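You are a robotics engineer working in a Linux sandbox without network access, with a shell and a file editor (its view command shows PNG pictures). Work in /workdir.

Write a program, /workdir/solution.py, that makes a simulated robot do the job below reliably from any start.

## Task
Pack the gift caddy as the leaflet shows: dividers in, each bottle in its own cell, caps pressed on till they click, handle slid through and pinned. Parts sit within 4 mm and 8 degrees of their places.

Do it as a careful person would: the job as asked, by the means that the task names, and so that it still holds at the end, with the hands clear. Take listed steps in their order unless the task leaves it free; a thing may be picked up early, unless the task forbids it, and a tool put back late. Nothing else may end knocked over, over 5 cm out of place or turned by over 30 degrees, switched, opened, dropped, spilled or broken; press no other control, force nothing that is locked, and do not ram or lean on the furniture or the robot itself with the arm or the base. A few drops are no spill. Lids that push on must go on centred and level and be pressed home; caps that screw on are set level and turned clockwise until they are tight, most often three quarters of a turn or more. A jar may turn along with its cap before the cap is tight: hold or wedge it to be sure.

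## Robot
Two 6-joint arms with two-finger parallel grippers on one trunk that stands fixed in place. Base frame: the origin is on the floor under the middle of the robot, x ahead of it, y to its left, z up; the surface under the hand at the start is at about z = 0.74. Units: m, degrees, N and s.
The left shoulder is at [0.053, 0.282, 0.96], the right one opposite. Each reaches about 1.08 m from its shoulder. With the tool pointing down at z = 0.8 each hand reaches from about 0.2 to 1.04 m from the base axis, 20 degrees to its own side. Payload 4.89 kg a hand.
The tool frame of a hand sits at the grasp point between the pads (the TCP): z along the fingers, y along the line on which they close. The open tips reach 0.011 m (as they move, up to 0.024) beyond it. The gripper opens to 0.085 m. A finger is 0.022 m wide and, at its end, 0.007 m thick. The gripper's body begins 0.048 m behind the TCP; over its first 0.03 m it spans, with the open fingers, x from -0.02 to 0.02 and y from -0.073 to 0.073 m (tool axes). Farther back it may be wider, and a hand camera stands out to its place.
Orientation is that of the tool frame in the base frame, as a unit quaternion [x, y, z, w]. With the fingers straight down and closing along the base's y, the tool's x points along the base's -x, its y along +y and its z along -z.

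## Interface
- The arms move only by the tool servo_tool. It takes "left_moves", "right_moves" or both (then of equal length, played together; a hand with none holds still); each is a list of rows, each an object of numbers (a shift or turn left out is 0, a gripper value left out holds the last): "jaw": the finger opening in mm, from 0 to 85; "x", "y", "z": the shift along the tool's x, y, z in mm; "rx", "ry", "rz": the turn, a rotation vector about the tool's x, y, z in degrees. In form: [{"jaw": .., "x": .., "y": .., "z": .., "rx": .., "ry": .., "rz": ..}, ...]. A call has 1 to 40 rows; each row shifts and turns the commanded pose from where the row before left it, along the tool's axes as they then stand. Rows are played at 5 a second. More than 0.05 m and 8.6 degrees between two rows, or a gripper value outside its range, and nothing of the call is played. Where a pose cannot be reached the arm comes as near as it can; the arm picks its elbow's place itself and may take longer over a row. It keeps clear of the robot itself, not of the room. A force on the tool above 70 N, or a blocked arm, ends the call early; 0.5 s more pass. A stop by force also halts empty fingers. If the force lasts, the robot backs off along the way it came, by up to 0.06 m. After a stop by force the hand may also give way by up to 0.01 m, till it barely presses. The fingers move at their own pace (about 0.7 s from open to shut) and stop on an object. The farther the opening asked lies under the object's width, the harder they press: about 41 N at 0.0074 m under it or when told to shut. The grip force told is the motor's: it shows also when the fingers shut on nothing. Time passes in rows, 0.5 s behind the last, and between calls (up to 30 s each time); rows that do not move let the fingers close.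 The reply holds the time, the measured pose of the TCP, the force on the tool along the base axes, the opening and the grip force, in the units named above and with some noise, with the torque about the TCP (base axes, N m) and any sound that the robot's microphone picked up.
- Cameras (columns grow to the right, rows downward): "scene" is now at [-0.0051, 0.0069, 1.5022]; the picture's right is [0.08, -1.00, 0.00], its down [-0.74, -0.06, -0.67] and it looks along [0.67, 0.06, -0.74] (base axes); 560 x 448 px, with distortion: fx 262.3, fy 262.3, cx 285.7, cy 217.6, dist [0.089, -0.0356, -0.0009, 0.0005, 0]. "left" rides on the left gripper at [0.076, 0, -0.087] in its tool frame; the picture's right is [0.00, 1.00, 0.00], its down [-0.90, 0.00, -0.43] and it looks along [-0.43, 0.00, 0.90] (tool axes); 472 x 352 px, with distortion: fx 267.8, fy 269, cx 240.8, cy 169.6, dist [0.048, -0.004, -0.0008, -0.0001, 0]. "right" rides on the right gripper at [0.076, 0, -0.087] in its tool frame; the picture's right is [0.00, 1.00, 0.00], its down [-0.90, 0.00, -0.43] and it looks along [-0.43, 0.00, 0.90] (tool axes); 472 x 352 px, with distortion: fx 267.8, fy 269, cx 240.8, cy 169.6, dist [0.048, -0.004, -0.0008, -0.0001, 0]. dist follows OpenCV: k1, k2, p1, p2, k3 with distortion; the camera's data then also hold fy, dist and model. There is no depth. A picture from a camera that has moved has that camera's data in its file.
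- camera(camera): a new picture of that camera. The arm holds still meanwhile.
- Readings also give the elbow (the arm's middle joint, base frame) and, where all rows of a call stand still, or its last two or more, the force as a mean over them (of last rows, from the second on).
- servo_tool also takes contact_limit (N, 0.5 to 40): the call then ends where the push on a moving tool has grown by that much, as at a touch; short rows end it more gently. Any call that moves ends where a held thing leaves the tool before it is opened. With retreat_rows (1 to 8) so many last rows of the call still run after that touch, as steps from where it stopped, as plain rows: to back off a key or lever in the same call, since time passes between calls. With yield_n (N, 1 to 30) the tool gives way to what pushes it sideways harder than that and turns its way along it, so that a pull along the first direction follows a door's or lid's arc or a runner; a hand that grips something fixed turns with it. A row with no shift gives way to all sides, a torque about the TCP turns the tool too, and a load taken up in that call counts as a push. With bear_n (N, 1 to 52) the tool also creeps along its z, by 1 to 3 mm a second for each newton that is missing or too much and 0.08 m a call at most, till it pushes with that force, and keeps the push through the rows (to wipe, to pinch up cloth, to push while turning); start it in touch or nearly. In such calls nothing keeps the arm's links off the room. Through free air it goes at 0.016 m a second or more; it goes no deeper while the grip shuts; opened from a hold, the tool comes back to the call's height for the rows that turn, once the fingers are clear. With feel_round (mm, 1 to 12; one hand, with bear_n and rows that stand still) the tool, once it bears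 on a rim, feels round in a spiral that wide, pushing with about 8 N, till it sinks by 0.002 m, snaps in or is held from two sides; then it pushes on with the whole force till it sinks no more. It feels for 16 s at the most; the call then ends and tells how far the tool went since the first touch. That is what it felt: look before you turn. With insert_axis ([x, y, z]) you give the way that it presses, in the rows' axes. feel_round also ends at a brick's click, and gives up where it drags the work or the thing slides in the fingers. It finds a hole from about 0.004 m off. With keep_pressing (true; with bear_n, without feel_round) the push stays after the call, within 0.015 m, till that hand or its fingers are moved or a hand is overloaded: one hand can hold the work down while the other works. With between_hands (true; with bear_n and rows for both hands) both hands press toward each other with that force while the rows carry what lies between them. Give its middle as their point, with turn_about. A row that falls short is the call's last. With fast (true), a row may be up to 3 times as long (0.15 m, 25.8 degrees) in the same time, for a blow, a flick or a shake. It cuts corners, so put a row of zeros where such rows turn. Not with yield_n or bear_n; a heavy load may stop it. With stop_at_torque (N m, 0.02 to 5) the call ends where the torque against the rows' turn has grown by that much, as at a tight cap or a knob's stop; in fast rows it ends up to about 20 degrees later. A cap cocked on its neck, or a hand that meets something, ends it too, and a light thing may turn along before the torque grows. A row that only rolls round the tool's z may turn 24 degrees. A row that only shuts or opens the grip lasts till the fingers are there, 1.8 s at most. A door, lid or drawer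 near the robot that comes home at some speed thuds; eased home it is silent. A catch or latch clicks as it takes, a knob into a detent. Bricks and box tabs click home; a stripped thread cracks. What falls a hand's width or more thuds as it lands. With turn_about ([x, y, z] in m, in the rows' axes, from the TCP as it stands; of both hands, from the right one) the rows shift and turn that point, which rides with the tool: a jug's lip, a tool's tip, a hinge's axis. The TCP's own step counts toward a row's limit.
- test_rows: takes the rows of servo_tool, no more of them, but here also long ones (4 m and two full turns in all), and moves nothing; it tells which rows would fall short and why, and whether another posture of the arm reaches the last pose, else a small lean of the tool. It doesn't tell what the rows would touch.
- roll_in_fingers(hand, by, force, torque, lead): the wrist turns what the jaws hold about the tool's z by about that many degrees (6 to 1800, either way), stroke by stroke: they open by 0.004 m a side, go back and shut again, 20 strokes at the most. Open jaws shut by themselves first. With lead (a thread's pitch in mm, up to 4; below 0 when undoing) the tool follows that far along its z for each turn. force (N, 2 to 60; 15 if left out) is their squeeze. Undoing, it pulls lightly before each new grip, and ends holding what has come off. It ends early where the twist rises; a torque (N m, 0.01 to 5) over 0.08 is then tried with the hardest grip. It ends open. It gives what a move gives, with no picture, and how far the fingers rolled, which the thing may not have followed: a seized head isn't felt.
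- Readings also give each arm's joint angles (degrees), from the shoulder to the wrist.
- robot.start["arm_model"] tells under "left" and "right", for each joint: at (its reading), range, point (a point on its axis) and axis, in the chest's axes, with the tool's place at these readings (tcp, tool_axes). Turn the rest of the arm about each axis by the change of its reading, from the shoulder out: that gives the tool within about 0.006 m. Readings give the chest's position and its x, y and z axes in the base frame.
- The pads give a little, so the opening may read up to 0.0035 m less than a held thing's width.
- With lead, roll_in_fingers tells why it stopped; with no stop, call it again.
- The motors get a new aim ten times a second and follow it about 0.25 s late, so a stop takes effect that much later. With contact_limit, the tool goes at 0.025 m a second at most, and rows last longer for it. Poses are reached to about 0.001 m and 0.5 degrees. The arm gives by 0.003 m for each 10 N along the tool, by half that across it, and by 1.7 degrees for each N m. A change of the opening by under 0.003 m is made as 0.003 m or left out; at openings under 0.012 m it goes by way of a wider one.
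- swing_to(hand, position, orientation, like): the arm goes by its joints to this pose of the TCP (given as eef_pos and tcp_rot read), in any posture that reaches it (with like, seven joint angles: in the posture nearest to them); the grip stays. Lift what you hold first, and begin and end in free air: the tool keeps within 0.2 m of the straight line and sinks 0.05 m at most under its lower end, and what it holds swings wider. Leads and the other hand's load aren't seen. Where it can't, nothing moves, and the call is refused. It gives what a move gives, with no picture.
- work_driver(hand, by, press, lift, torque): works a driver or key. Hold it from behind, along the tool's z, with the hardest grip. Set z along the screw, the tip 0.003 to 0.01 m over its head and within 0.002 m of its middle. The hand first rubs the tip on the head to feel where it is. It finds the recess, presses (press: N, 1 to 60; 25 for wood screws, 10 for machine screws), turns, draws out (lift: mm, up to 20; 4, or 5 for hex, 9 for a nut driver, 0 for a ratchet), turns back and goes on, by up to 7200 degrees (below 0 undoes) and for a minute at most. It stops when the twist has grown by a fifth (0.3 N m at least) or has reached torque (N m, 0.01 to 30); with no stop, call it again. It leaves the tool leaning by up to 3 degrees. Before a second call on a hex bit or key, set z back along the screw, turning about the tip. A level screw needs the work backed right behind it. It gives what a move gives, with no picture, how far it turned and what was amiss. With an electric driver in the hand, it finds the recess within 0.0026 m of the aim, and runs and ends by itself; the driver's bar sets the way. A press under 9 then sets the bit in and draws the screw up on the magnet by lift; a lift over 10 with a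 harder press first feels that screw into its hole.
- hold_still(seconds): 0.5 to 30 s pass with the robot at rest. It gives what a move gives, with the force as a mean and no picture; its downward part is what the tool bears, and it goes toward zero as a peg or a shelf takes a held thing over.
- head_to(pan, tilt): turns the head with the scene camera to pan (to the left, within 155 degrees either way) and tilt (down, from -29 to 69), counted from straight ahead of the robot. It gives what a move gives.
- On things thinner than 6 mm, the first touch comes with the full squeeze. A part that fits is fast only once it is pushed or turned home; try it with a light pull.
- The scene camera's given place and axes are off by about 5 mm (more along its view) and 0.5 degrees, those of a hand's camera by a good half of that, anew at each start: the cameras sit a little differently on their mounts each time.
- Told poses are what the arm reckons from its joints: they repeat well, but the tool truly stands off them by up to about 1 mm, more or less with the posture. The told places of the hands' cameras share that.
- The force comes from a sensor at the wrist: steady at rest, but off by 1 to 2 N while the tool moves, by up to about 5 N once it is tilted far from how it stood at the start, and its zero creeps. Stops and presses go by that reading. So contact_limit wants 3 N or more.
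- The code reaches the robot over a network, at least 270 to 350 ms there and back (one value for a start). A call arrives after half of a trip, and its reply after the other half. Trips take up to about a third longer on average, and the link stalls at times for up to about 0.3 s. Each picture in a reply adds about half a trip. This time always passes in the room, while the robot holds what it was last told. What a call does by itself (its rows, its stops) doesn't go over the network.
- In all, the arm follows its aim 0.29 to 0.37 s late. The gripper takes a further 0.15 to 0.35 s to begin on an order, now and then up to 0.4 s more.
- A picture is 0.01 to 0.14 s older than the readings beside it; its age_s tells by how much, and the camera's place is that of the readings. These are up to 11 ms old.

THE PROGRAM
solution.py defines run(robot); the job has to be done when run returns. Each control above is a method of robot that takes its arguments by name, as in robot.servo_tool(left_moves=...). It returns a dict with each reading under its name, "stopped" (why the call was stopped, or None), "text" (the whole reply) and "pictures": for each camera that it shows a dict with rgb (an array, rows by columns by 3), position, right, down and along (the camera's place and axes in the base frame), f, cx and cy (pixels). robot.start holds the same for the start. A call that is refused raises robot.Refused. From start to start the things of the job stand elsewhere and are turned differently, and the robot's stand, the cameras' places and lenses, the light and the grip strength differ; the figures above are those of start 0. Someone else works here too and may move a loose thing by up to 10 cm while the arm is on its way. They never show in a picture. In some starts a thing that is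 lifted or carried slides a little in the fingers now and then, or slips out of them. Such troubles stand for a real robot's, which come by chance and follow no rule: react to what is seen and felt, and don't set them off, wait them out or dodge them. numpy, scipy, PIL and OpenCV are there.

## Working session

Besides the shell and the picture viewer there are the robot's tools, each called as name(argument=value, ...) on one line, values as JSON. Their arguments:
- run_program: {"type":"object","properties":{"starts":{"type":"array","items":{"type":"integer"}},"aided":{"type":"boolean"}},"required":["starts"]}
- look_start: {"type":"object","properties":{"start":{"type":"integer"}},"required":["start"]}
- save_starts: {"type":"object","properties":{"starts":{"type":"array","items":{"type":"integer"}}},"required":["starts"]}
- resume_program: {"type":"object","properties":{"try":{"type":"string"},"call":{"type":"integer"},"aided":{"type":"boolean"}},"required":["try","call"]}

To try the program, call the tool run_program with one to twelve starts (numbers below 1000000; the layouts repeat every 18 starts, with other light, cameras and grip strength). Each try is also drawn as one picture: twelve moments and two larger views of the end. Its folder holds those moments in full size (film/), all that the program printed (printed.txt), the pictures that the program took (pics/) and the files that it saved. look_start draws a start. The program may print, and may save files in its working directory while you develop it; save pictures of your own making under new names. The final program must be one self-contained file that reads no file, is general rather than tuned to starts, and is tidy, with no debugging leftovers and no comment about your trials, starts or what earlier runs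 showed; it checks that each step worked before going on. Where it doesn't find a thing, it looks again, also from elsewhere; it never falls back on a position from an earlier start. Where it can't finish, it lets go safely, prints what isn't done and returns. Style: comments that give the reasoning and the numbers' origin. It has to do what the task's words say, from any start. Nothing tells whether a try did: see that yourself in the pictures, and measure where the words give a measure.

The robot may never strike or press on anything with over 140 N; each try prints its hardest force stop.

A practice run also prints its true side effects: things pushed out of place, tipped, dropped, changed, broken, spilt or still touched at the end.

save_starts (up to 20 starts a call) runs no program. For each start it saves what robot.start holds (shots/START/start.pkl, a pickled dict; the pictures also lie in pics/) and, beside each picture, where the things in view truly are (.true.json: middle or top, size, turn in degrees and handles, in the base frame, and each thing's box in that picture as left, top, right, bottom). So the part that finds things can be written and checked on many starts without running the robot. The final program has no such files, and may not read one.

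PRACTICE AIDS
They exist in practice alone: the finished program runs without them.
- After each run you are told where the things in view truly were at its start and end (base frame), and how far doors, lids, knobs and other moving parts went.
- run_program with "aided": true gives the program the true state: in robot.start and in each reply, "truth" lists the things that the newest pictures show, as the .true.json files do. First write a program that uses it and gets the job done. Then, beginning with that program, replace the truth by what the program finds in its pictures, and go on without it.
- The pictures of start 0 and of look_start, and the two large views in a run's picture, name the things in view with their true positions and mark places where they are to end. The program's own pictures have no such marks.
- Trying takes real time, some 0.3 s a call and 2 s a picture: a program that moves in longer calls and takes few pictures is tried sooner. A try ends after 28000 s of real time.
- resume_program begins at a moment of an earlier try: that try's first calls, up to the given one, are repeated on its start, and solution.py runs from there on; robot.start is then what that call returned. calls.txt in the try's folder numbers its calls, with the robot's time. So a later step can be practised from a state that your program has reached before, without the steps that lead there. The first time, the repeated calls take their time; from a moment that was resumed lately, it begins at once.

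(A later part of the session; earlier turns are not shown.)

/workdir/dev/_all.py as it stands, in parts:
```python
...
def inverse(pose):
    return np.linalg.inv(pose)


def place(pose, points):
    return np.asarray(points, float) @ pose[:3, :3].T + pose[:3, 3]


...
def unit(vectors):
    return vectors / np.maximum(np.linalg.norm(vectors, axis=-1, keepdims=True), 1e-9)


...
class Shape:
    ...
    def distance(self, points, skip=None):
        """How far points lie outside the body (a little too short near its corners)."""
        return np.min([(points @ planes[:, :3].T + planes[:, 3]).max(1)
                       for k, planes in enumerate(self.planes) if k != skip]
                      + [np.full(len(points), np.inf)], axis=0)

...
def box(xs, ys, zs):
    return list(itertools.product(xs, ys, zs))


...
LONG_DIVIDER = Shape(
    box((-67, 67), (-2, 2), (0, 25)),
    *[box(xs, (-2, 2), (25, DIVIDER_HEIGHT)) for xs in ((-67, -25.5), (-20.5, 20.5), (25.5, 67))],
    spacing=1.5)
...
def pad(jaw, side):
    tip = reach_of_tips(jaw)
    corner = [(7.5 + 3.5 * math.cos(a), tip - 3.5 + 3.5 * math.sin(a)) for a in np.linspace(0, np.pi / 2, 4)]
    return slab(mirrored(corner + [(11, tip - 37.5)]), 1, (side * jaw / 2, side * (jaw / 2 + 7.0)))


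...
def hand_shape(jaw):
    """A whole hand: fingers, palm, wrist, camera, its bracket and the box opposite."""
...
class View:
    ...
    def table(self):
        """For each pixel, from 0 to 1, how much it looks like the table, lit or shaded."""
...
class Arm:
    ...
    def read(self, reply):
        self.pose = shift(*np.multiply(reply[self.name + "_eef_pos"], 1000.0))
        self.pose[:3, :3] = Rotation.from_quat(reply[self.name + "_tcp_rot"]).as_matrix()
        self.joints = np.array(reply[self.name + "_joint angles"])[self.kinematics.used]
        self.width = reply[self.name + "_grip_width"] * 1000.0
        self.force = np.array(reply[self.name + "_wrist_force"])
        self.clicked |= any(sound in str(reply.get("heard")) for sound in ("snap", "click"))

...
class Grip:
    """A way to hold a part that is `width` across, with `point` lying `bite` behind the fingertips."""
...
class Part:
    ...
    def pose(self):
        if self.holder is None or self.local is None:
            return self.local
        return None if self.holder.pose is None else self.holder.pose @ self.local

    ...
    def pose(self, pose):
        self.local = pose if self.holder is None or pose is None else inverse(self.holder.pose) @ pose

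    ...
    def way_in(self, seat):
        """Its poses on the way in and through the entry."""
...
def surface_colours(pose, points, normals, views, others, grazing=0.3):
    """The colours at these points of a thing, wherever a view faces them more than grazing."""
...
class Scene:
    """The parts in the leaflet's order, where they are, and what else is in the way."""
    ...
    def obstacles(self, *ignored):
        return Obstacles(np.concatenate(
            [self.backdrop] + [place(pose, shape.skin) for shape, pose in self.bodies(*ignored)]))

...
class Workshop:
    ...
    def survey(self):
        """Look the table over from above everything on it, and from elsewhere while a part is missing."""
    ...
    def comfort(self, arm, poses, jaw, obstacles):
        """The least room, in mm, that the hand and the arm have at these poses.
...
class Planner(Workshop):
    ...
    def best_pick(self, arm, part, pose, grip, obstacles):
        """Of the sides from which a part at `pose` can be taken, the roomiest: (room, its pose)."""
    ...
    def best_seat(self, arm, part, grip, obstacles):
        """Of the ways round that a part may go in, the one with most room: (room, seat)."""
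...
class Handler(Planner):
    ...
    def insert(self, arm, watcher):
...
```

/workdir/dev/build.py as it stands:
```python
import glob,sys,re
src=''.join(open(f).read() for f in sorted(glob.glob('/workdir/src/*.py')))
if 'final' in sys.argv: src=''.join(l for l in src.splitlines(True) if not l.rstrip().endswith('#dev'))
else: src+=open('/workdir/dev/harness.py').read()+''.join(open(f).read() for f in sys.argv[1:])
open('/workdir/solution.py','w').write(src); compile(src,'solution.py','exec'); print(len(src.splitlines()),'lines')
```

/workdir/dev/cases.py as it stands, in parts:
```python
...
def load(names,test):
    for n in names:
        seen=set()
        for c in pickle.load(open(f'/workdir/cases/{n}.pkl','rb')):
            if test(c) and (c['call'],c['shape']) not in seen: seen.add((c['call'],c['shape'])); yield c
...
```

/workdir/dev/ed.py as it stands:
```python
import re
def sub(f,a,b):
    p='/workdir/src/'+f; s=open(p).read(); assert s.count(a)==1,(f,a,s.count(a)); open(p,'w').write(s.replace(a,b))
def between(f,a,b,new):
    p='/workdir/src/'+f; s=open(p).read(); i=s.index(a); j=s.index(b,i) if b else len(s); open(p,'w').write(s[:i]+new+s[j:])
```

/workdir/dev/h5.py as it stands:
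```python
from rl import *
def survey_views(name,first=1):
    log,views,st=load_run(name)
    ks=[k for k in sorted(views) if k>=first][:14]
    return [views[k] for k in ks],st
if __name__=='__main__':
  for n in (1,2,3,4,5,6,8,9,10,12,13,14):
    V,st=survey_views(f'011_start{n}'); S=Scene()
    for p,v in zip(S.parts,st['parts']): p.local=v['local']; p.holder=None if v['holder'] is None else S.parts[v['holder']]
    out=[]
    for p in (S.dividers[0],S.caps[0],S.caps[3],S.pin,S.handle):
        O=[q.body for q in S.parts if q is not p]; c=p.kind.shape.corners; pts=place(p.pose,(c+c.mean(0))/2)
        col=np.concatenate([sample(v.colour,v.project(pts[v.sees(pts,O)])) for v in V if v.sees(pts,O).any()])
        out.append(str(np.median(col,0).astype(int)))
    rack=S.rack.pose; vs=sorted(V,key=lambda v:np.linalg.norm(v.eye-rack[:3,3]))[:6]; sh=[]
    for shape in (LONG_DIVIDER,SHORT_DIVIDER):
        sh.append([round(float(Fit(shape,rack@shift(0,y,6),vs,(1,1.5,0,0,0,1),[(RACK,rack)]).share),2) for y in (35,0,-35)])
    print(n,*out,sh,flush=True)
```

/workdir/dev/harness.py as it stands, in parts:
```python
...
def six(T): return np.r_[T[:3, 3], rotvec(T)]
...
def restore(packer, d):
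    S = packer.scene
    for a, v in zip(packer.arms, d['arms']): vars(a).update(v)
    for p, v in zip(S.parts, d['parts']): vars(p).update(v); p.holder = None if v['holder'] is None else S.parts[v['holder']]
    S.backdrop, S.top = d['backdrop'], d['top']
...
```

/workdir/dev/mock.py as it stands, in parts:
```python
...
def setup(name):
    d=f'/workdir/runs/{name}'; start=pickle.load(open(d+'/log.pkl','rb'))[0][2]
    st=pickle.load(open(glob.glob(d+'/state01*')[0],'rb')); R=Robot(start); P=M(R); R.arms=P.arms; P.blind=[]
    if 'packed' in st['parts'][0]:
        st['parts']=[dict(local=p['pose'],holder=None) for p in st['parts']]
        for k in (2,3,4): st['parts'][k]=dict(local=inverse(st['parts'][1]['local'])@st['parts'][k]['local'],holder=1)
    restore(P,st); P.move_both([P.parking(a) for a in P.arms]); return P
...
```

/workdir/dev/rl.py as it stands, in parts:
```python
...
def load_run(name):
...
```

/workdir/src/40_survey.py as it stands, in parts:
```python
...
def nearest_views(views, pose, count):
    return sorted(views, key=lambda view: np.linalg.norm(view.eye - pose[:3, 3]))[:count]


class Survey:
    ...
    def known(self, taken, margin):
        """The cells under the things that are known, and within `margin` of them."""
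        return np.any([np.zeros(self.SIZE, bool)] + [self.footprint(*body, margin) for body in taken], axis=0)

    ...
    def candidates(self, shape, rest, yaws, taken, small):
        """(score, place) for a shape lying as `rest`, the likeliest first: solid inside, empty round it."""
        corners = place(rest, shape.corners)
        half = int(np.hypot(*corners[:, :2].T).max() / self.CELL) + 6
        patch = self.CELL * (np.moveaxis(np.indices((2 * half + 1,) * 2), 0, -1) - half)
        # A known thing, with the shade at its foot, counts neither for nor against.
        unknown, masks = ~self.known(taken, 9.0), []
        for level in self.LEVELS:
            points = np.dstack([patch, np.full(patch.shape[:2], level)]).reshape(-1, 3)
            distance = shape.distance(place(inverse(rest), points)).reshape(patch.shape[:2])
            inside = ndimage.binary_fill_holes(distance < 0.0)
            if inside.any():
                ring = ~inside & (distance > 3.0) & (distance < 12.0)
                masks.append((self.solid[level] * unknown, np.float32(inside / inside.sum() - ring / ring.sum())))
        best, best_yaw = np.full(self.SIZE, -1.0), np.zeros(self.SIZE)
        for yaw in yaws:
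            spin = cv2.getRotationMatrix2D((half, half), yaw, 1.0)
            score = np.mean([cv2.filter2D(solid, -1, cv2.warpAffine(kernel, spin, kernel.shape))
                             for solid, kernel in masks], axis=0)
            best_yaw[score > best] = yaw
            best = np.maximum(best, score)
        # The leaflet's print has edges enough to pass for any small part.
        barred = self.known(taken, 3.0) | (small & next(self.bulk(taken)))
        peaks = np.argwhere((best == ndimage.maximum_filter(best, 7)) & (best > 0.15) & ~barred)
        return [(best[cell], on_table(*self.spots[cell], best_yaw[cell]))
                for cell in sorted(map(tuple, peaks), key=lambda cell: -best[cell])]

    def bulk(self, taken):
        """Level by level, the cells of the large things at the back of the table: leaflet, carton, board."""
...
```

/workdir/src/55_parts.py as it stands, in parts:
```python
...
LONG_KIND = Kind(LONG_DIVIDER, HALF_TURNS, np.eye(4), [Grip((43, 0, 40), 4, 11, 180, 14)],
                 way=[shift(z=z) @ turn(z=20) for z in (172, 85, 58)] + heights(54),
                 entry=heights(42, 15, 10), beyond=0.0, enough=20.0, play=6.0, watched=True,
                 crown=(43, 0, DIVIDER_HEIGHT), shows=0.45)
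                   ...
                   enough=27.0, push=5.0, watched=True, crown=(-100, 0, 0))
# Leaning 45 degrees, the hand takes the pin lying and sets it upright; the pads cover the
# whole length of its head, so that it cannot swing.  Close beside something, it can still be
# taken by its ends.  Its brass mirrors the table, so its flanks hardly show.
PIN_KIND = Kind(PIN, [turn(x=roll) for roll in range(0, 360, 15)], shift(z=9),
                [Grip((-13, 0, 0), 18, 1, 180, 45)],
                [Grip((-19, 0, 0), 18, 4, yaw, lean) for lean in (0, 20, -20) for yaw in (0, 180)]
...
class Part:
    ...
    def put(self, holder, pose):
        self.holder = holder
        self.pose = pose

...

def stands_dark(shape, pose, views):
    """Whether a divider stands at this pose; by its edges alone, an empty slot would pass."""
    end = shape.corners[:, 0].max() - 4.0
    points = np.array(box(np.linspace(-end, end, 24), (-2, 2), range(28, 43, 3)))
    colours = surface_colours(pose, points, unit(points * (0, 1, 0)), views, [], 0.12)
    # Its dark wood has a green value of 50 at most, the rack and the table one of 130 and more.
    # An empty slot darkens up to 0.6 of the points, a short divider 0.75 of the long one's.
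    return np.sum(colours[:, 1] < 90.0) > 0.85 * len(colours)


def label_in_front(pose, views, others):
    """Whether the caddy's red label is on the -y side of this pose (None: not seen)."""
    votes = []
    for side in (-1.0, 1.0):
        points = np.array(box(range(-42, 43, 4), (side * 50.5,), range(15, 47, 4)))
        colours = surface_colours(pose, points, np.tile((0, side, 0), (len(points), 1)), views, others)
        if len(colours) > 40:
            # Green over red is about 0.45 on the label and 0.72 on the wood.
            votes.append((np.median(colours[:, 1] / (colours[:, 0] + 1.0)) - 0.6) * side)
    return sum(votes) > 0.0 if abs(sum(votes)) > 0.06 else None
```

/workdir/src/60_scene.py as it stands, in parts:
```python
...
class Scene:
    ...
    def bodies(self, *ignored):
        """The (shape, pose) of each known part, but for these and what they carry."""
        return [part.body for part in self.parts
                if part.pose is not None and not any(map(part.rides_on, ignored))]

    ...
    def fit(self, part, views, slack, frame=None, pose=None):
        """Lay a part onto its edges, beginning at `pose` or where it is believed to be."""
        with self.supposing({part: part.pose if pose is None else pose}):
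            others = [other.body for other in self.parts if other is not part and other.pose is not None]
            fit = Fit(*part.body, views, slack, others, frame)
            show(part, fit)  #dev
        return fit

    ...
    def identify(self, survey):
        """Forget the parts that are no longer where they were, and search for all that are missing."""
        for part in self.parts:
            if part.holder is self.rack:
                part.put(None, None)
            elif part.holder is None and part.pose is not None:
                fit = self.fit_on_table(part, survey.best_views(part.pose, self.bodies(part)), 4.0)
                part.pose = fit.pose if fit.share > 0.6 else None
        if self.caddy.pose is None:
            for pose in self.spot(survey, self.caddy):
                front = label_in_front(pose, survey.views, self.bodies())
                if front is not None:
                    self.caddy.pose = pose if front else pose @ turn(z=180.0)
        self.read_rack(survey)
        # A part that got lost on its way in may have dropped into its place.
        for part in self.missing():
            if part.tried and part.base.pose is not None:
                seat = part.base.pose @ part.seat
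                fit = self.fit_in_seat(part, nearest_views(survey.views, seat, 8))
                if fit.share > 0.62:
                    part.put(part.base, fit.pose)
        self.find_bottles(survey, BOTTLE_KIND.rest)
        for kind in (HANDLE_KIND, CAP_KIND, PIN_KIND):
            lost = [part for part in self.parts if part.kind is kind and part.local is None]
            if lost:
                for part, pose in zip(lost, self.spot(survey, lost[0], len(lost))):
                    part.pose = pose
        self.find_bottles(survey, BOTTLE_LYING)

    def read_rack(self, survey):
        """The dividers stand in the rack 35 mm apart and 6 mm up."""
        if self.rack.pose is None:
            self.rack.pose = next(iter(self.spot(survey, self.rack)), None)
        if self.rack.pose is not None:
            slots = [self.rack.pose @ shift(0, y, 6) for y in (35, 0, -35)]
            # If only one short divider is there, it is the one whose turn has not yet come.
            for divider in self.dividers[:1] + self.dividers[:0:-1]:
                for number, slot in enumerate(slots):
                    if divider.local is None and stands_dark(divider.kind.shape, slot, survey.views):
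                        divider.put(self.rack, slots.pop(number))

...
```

```bash
cd /workdir && python3 - <<'E'
import sys; sys.path.insert(0,'dev')
from ed import *
sub('40_survey.py','''        barred = self.known(taken, 3.0) | (small & next(self.bulk(taken)))
        peaks = np.argwhere((best == ndimage.maximum_filter(best, 7)) & (best > 0.15) & ~barred)
''','''        barred = self.known(taken, 3.0) | (small & next(self.bulk(taken)))
        # Near the patch's border, the ring round a place is not all there to be judged.
        barred |= np.pad(np.zeros(np.subtract(self.SIZE, 20), bool), 10, constant_values=True)
        peaks = np.argwhere((best == ndimage.maximum_filter(best, 7)) & (best > 0.15) & ~barred)
''')
E
cat > dev/empty.py <<'E'
from h5 import *
def dark(S,V):
    p=S.dividers[0]; seat=S.caddy.pose@p.seat
    pts=np.array(box(np.r_[-60:-30:3,-15:16:3,30:61:3],(-2,2),range(30,47,3)))
    c=surface_colours(seat,pts,unit(pts*(0,1,0)),nearest_views(V,seat,8),[S.caddy.body],0.2)
    return len(c),np.percentile(c[:,1],(25,50,75,90)).round(),np.percentile(c[:,1]/c[:,0],(25,50,75)).round(2)
for n in sys.argv[1:]:
    log,views,st=load_run(n); S=Scene()
    V=[views[k] for k in sorted(views)[:14]]
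    for p,v in zip(S.parts,st['parts']): p.local=v['local']; p.holder=None if v['holder'] is None else S.parts[v['holder']]
    print(n,'empty',*dark(S,V),end=' | ')
    f=glob.glob(f'/workdir/runs/{n}/state03*')[0]; st=pickle.load(open(f,'rb')); k0=int(f.split('call')[1][:-4])
    for p,v in zip(S.parts,st['parts']): p.local=v['local']; p.holder=None if v['holder'] is None else S.parts[v['holder']]
    V=[views[k] for k in (k0-1,k0) if k in views]
    print('seated',*dark(S,V),flush=True)
E
cd dev; python3 empty.py $(cd ../runs; ls -d 018*)
```

```text
018_start19 empty 868 [ 65.  86. 104. 122.] [0.68 0.71 0.75] | seated 134 [ 7. 12. 16. 18.] [0.34 0.46 0.52]
018_start34 empty 1005 [ 61.  81. 107. 119.] [0.65 0.68 0.71] | seated 168 [ 9. 14. 18. 21.] [0.35 0.41 0.45]
018_start35 empty 516 [ 81. 112. 121. 128.] [0.72 0.78 0.82] | seated 192 [ 5.  8. 12. 16.] [0.3  0.37 0.41]
018_start36 empty 953 [ 69.  84. 105. 119.] [0.69 0.73 0.76] | seated 134 [ 9. 14. 18. 20.] [0.44 0.5  0.55]
018_start38 empty 768 [ 52.  76. 102. 115.] [0.63 0.69 0.72] | seated 171 [10. 16. 20. 23.] [0.36 0.42 0.46]
018_start39 empty 440 [ 66.  78.  93. 106.] [0.72 0.76 0.8 ] | seated 192 [14. 16. 21. 26.] [0.5  0.52 0.54]
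018_start40 empty 844 [ 75.  96. 106. 116.] [0.69 0.71 0.73] | seated 192 [ 6.  9. 12. 15.] [0.35 0.41 0.45]
018_start42 empty 845 [ 60.  75.  92. 103.] [0.67 0.69 0.72] | seated 192 [ 5.  8. 11. 14.] [0.28 0.34 0.38]
018_start44 empty 303 [ 87. 123. 144. 157.] [0.7  0.76 0.82] | seated 192 [ 5.  7. 10. 12.] [0.3  0.34 0.37]
018_start45 empty 608 [ 65.  89. 106. 133.] [0.7  0.74 0.77] | seated 192 [ 8. 14. 18. 21.] [0.37 0.45 0.49]
018_start48 empty 680 [ 89. 123. 143. 153.] [0.72 0.76 0.79] | seated 192 [ 4.  6. 11. 62.] [0.26 0.3  0.33]
018_start49 empty 329 [120. 129. 140. 154.] [0.77 0.79 0.81] | seated 174 [ 9. 13. 18. 22.] [0.37 0.42 0.45]
```

```bash
cd /workdir && python3 - <<'E'
import sys; sys.path.insert(0,'dev')
from ed import *
between('55_parts.py','def stands_dark','def label_in_front','''def stands_dark(shape, pose, views, others=()):
    """Whether a divider stands at this pose; by its edges alone, an empty slot would pass."""
    end = shape.corners[:, 0].max() - 4.0
    points = np.array(box(np.linspace(-end, end, 24), (-2, 2), range(28, 43, 3)))
    colours = surface_colours(pose, points, unit(points * (0, 1, 0)), views, others, 0.12)
    # Its dark wood has a green value of 50 at most, the caddy's inside mostly one of 75 and more,
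    # the rack 130.  An empty slot darkens up to 0.6 of the points, a short divider 0.75 of the long one's.
    return np.sum(colours[:, 1] < 70.0) > 0.85 * len(colours)


''')
sub('60_scene.py','''                if fit.share > 0.62:
                    part.put(part.base, fit.pose)''','''                if (stands_dark(part.kind.shape, seat, survey.views, self.bodies()) if part in self.dividers
                        else fit.share > 0.62):
                    part.put(part.base, fit.pose)''')
E
cat > dev/empty.py <<'E'
from h5 import *
def frac(shape,pose,V,others=()):
    end = shape.corners[:, 0].max() - 4.0
    points = np.array(box(np.linspace(-end, end, 24), (-2, 2), range(28, 43, 3)))
    c = surface_colours(pose, points, unit(points * (0, 1, 0)), V, others, 0.12)
    return round(float(np.mean(c[:,1]<70)),2)
for n in sys.argv[1:]:
    log,views,st=load_run(n); S=Scene(); out=[]
    L=open(f'/workdir/runs/{n}/log.txt').read().split('\n'); step=0
    for l in L:
        if '=== step' in l: step=int(l.split()[-1])
        if 'survey: missing' in l and step<8:
            k0=int(l[1:].split()[0]); V=[views[k] for k in sorted(views) if k<=k0][-14:]
            st=pickle.load(open(glob.glob(f'/workdir/runs/{n}/state{max(step,1):02d}*')[0],'rb'))
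            for p,v in zip(S.parts,st['parts']): p.local=v['local']; p.holder=None if v['holder'] is None else S.parts[v['holder']]
            out.append((step,[frac(p.kind.shape,S.caddy.pose@p.seat,V,S.bodies(p)) for p in S.dividers],[frac(p.kind.shape,p.pose,V) for p in S.dividers] if step==0 else ''))
    print(n,*out,flush=True)
E
cd dev; python3 empty.py $(cd ../runs; ls -d 018* 015* 014*)
```

```text
014_start20 (0, [0.68, 0.54, 0.69], [1.0, 1.0, 1.0])
014_start22 (0, [0.23, 0.22, 0.29], [1.0, 1.0, 1.0])
014_start23 (0, [0.35, 0.28, 0.52], [0.97, 1.0, 1.0]) (5, [1.0, 0.98, 1.0], '')
014_start32 (0, [0.46, 0.61, 0.29], [1.0, 1.0, 1.0])
015_start18 (0, [0.39, 0.65, 0.4], [1.0, 1.0, 1.0]) (5, [1.0, 0.98, 1.0], '')
015_start19 (0, [0.29, 0.46, 0.11], [0.95, 0.9, 0.94])
015_start21 (0, [0.17, 0.28, 0.33], [0.99, 1.0, 0.99]) (2, [0.0, 0.17, 0.06], '') (2, [0.0, 0.17, 0.06], '') (2, [0.01, 0.19, 0.05], '') (2, [0.0, 0.19, 0.06], '') (2, [0.0, 0.17, 0.05], '')
015_start25 (0, [0.62, 0.18, 0.8], [0.98, 0.99, 0.99])
015_start28 (0, [0.42, 0.27, 0.43], [0.98, 0.96, 0.99])
015_start29 (0, [0.34, 0.3, 0.45], [0.99, 0.99, 0.99])
015_start30 (0, [0.19, 0.23, 0.33], [0.98, 1.0, 1.0])
015_start31 (0, [0.34, 0.24, 0.31], [0.98, 1.0, 1.0])
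015_start33 (0, [0.3, 0.3, 0.34], [0.98, 1.0, 1.0]) (6, [0.99, 0.99, 1.0], '')
015_start34 (0, [0.4, 0.46, 0.31], [0.98, 1.0, 1.0])
015_start35 (0, [0.3, 0.36, 0.45], [0.97, 1.0, 1.0]) (0, [0.29, 0.46, 0.41], [0.95, 0.99, 1.0]) (0, [0.38, 0.55, 0.46], [1.0, 1.0, 1.0])
015_start41 (0, [0.27, 0.32, 0.41], [0.97, 1.0, 1.0]) (0, [0.29, 0.42, 0.34], [0.97, 0.97, 0.97]) (0, [0.32, 0.42, 0.41], [0.99, 0.97, 0.98])
018_start19 (0, [0.29, 0.47, 0.13], [0.94, 0.94, 0.89])
018_start34 (0, [0.4, 0.46, 0.32], [0.97, 1.0, 1.0])
018_start35 (0, [0.32, 0.37, 0.44], [0.97, 1.0, 1.0])
018_start36 (0, [0.29, 0.47, 0.34], [0.99, 1.0, 0.99])
018_start38 (0, [0.36, 0.69, 0.16], [1.0, 1.0, 1.0])
018_start39 (0, [0.15, 0.25, 0.32], [0.98, 0.98, 1.0]) (0, [0.22, 0.34, 0.38], [0.98, 0.99, 0.97])
018_start40 (0, [0.26, 0.3, 0.33], [1.0, 1.0, 1.0])
018_start42 (0, [0.3, 0.38, 0.38], [1.0, 1.0, 1.0]) (6, [1.0, 0.99, 0.99], '')
018_start44 (0, [0.15, 0.19, 0.33], [0.88, 1.0, 1.0])
018_start45 (0, [0.29, 0.37, 0.32], [1.0, 0.99, 0.99])
018_start48 (0, [0.25, 0.34, 0.36], [1.0, 1.0, 1.0]) (2, [1.0, 0.86, 0.97], '')
018_start49 (0, [0.35, 0.24, 0.32], [0.98, 1.0, 1.0]) (1, [0.4, 0.25, 0.34], '')
```

```bash
cd /workdir && python3 - <<'E'
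import sys; sys.path.insert(0,'dev')
from ed import *
between('55_parts.py','def stands_dark','def label_in_front','''def stands_dark(shape, pose, views, green, others=()):
    """Whether a divider, darker than `green`, stands here; by its edges alone, an empty slot would pass."""
    end = shape.corners[:, 0].max() - 4.0
    points = np.array(box(np.linspace(-end, end, 24), (-2, 2), range(28, 43, 3)))
    colours = surface_colours(pose, points, unit(points * (0, 1, 0)), views, others, 0.12)
    # An empty slot darkens up to 0.6 of the points, a short divider 0.75 of the long one's.
    return np.sum(colours[:, 1] < green) > 0.85 * len(colours)


''')
sub('60_scene.py','''                if (stands_dark(part.kind.shape, seat, survey.views, self.bodies()) if part in self.dividers
                        else fit.share > 0.62):''','''                # In the caddy's shade the long divider has a green value of 25, the bare wood one of 75.
                if (stands_dark(LONG_DIVIDER, seat, survey.views, 50.0, self.bodies()) if part.kind is LONG_KIND
                        else fit.share > 0.62):''')
sub('60_scene.py','''                    if divider.local is None and stands_dark(divider.kind.shape, slot, survey.views):''','''                    # Its dark wood has a green value of 50, the rack and the table one of 130 and more.
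                    if divider.local is None and stands_dark(divider.kind.shape, slot, survey.views, 90.0):''')
E
sed -i 's/c\[:,1\]<70/c[:,1]<50/' dev/empty.py; (cd dev; python3 empty.py 014_start20 014_start23 015_start18 015_start25 015_start33 018_start42 018_start48) & python3 dev/mock.py 018_start19 018_start34 018_start35 018_start36 018_start38 018_start39 018_start40 018_start42 018_start44 ; wait
```

```text
014_start20 (0, [0.31, 0.33, 0.31], [0.98, 1.0, 1.0])
014_start23 (0, [0.14, 0.22, 0.31], [0.87, 0.99, 0.98]) (5, [0.99, 0.96, 0.99], '')
015_start18 (0, [0.15, 0.35, 0.3], [1.0, 1.0, 1.0]) (5, [1.0, 0.98, 0.99], '')
015_start25 (0, [0.48, 0.07, 0.38], [0.91, 0.98, 0.97])
015_start33 (0, [0.18, 0.08, 0.13], [0.95, 1.0, 1.0]) (6, [0.99, 0.95, 0.99], '')
018_start42 (0, [0.1, 0.22, 0.26], [0.96, 1.0, 1.0]) (6, [1.0, 0.98, 0.98], '')
018_start48 (0, [0.12, 0.16, 0.14], [0.98, 0.99, 1.0]) (2, [1.0, 0.5, 0.84], '')
018_start19 ok | caddy [880. -46.] 167 -> [580. 180.] -90 moved ['blue', 'caddy'] blind [] cpu 52 (9) sim 701
018_start34 ok | caddy [812. 118.] -136 -> [655. 105.] -90 moved ['caddy'] blind [] cpu 44 (11) sim 656
018_start35 FAIL step 19: Failed('no hand can take the pin where it is') | plan pin 2.0 None | caddy [607. 221.] -60 -> [607. 221.] -60 moved ['handle'] blind [] cpu 51 (12) sim 615
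018_start36 ok | caddy [805. 104.] 179 -> [535. 195.] -90 moved ['caddy', 'handle'] blind [] cpu 49 (8) sim 694
018_start38 ok | caddy [535.  78.] 1 -> [550.  90.] -75 moved ['caddy', 'handle', 'pin'] blind [] cpu 44 (8) sim 696
018_start39 ok | caddy [748. 222.] -101 -> [625. -45.] -30 moved ['green', 'red', 'caddy'] blind [] cpu 62 (14) sim 698
018_start40 FAIL step 19: Failed('the pin cannot be brought to a better place') | plan pin 2.0 None | caddy [717. 100.] -32 -> [717. 100.] -32 moved [] blind [] cpu 272 (9) sim 601
Still running in the background as job /tmp/bash_jobs.1000/553031cd22bd (pid 8984).
```

```bash
cd /workdir && kill -- -$(cat /tmp/bash_jobs.1000/553031cd22bd/pid); cat > dev/pg.py <<'E'
import sys; sys.argv=sys.argv[:1]
from mock import *
for n in (40,19,49,36):
    P=setup(f'018_start{n}'); st=pickle.load(open(glob.glob(f'/workdir/runs/018_start{n}/state19*')[0],'rb')); restore(P,st); S=P.scene; p=S.pin
    ob=S.obstacles(p)
    for x in (-19,-17,-15,-13):
        g=Grip((x,0,0),18,1,180,45)
        print(n,x,[(round(P.best_pick(a,p,p.pose,g,ob)[0],1),round(P.best_seat(a,p,g,ob)[0],1)) for a in P.arms])
E
cd dev; python3 pg.py
```

```text
40 -19 [(np.float64(-3.4), np.float64(6.1)), (np.float64(-3.4), np.float64(6.1))]
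40 -17 [(np.float64(-2.1), np.float64(4.4)), (np.float64(-2.1), np.float64(4.4))]
40 -15 [(np.float64(-1.2), np.float64(2.7)), (np.float64(-1.2), np.float64(2.7))]
40 -13 [(np.float64(-1.2), np.float64(1.0)), (np.float64(-1.2), np.float64(1.0))]
19 -19 [(np.float64(5.1), np.float64(12.2)), (np.float64(-89.7), np.float64(12.2))]
19 -17 [(np.float64(6.3), np.float64(10.8)), (np.float64(-89.7), np.float64(10.8))]
19 -15 [(np.float64(7.4), np.float64(9.4)), (np.float64(-89.7), np.float64(9.4))]
19 -13 [(np.float64(6.7), np.float64(8.0)), (np.float64(-89.7), np.float64(8.0))]
49 -19 [(np.float64(20.1), np.float64(11.8)), (np.float64(-89.9), np.float64(11.8))]
49 -17 [(np.float64(20.1), np.float64(10.4)), (np.float64(-89.9), np.float64(10.4))]
49 -15 [(np.float64(20.1), np.float64(9.0)), (np.float64(-89.9), np.float64(9.0))]
49 -13 [(np.float64(20.1), np.float64(7.6)), (np.float64(-89.9), np.float64(7.6))]
36 -19 [(np.float64(19.9), np.float64(12.0)), (np.float64(13.2), np.float64(12.0))]
36 -17 [(np.float64(19.9), np.float64(10.6)), (np.float64(12.1), np.float64(10.6))]
36 -15 [(np.float64(19.9), np.float64(9.1)), (np.float64(11.0), np.float64(9.1))]
36 -13 [(np.float64(19.9), np.float64(7.7)), (np.float64(9.3), np.float64(7.7))]
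```

```bash
cd /workdir && cat > dev/pg.py <<'E'
import sys; sys.argv=sys.argv[:1]
from mock import *
for n in (40,49):
    P=setup(f'018_start{n}'); st=pickle.load(open(glob.glob(f'/workdir/runs/018_start{n}/state19*')[0],'rb')); restore(P,st); S=P.scene; p=S.pin
    ob=S.obstacles(p); print(six(inverse(S.caddy.pose)@S.handle.pose))
    g=Grip((-13,0,0),18,1,180,45)
    for tw in p.kind.twins:
        poses=[q@g.pose for q in p.way_in(p.seat@tw)[::-1]]; T=poses[0]
        H=hand_shape(26); d=H.distance(place(inverse(T),ob.points)); k=d.argmin()
        print(n,(inverse(S.caddy.pose)@T)[:3,2].round(2).tolist(),[round(float(P.comfort(a,poses,26,ob)),1) for a in P.arms],round(d[k],1),place(inverse(S.caddy.pose),ob.points[k]),place(inverse(T),ob.points[k])) if d[k]>-1 else 0
E
cd dev; python3 pg.py
```

```text
[ -1.7   0.  151.6   0.    0.    0. ]
40 [-0.18, 0.68, -0.71] [-0.7, -0.7] -0.7 [158. -30. 245.] [-14.1 -64.9 -58.8]
40 [-0.0, 0.71, -0.71] [0.9, 0.9] 0.9 [ 68.   -4.5 170. ] [ 7.8 14.8 25.4]
40 [0.18, 0.68, -0.71] [-0.1, -0.1] -0.1 [ 68.   -4.5 170. ] [10.4 13.1 22.8]
40 [0.35, 0.61, -0.71] [0.1, 0.1] 0.1 [ 68.    1.5 170. ] [ 9.  13.5 24.3]
40 [0.5, 0.5, -0.71] [0.6, 0.6] 0.6 [ 68.    7.5 170. ] [ 8.3 15.7 24.9]
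40 [0.61, 0.35, -0.71] [-0.1, -0.1] -0.1 [ 68.  12. 170.] [ 9.5 17.8 23.8]
40 [0.68, 0.18, -0.71] [0.8, 0.8] 0.8 [ 69.3  12.  170. ] [11.7 15.1 21.5]
40 [0.71, 0.0, -0.71] [1.0, 1.0] 1.0 [ 74.2 -12.  170. ] [ 10.7 -12.   22.5]
40 [0.68, -0.18, -0.71] [0.6, 0.6] 0.6 [ 74.2 -12.  170. ] [  8.3 -13.8  24.9]
40 [0.61, -0.35, -0.71] [-0.1, -0.1] -0.1 [ 68. -12. 170.] [  9.4 -17.8  23.8]
[ -1.7  -0.4 151.8  -0.   -0.    0. ]
49 [-0.71, -0.0, -0.71] [7.6, 7.6] 7.6 [ 78. -12. 170.] [ 1.4 11.6 32.1]
49 [-0.68, 0.18, -0.71] [5.4, 5.4] 5.4 [ 78. -12. 170.] [ 3.6 12.4 29.9]
49 [-0.61, 0.35, -0.71] [3.0, 3.0] 3.0 [ 78. -12. 170.] [ 6.  12.4 27.5]
49 [-0.5, 0.5, -0.71] [1.4, 1.4] 1.4 [ 78. -12. 170.] [ 8.2 11.6 25.3]
49 [-0.35, 0.61, -0.71] [0.5, 0.5] 0.5 [ 74.3 -12.  170. ] [ 8.9 13.2 24.6]
49 [-0.18, 0.68, -0.71] [0.1, 0.1] 0.1 [ 68. -12. 170.] [10.  17.3 23.5]
49 [-0.0, 0.71, -0.71] [1.3, 1.3] 1.3 [ 68.   -4.5 170. ] [ 7.7 14.8 25.8]
49 [0.18, 0.68, -0.71] [0.1, 0.1] 0.1 [ 68.   -4.5 170. ] [10.3 13.2 23.2]
49 [0.35, 0.61, -0.71] [0.5, 0.5] 0.5 [ 68.    1.5 170. ] [ 8.8 13.8 24.7]
49 [0.5, 0.5, -0.71] [0.9, 0.9] 0.9 [ 68.    7.5 170. ] [ 8.2 16.  25.3]
49 [0.61, 0.35, -0.71] [0.1, 0.1] 0.1 [ 68.  12. 170.] [ 9.5 18.1 24. ]
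49 [0.68, 0.18, -0.71] [0.9, 0.9] 0.9 [ 69.2  12.  170. ] [11.8 15.5 21.7]
49 [0.71, 0.0, -0.71] [1.0, 1.0] 1.0 [ 78.  12. 170.] [ 8.2 12.4 25.3]
49 [0.68, -0.18, -0.71] [0.7, 0.7] 0.7 [ 74.3 -12.  170. ] [  8.5 -13.4  25. ]
49 [0.61, -0.35, -0.71] [0.1, 0.1] 0.1 [ 68. -12. 170.] [  9.7 -17.4  23.8]
49 [0.5, -0.5, -0.71] [0.1, 0.1] 0.1 [ 68.   -4.5 170. ] [ 10.1 -13.3  23.4]
49 [0.35, -0.61, -0.71] [1.1, -1.1] 1.1 [ 68.    1.5 170. ] [ 11.2 -11.9  22.3]
49 [0.18, -0.68, -0.71] [0.5, -0.7] 0.5 [ 68.    1.5 170. ] [  8.8 -13.8  24.7]
49 [0.0, -0.71, -0.71] [-3.2, 0.1] 0.1 [ 68.    7.5 170. ] [ 10.4 -14.8  23.1]
49 [-0.18, -0.68, -0.71] [-90.0, 0.1] 0.1 [ 68.  12. 170.] [ 10.6 -17.5  22.9]
49 [-0.35, -0.61, -0.71] [-90.0, 1.4] 1.4 [ 69.2  12.  170. ] [  7.6 -17.9  25.9]
49 [-0.5, -0.5, -0.71] [-90.0, 0.8] 0.8 [ 78.  12. 170.] [  8.6 -12.2  24.9]
49 [-0.61, -0.35, -0.71] [-90.0, 2.8] 2.8 [ 78.  12. 170.] [  6.2 -13.1  27.3]
49 [-0.68, -0.18, -0.71] [-1.7, 5.2] 5.2 [ 78.  12. 170.] [  3.8 -13.2  29.7]
```

```bash
cd /workdir && python3 - <<'E'
import sys; sys.path.insert(0,'dev')
from ed import *
between('55_parts.py','# Leaning 45 degrees, the hand takes the pin','PIN_KIND =','''# Leaning 45 degrees, the hand takes the pin lying and sets it upright.  With the pads on the
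# whole length of its head it cannot swing; held farther back, it can go in from over the gable.
# Close beside something, it can still be taken by its ends.  Its brass flanks mirror the table.
''')
sub('55_parts.py','''[Grip((-13, 0, 0), 18, 1, 180, 45)]''','''[Grip((x, 0, 0), 18, 1, 180, 45) for x in (-13, -19)]''')
E
python3 dev/build.py; timeout 500 python3 dev/mock.py 018_start40 018_start45 018_start48 018_start49 2>&1 | cut -c1-200; python3 dev/build.py
```

```text
2052 lines
018_start40 ok | caddy [717. 100.] -32 -> [717. 100.] -32 moved ['pin'] blind [] cpu 38 (8) sim 663
018_start45 ok | caddy [807. 120.] 76 -> [715.  30.] -15 moved ['caddy'] blind ['short divider'] cpu 37 (9) sim 664
018_start48 ok | caddy [657. 218.] 140 -> [595. 150.] -120 moved ['caddy'] blind [] cpu 35 (8) sim 649
018_start49 ok | caddy [798. 219.] -49 -> [610. 150.] -120 moved ['white', 'pin', 'caddy'] blind [] cpu 42 (10) sim 705
2052 lines
```

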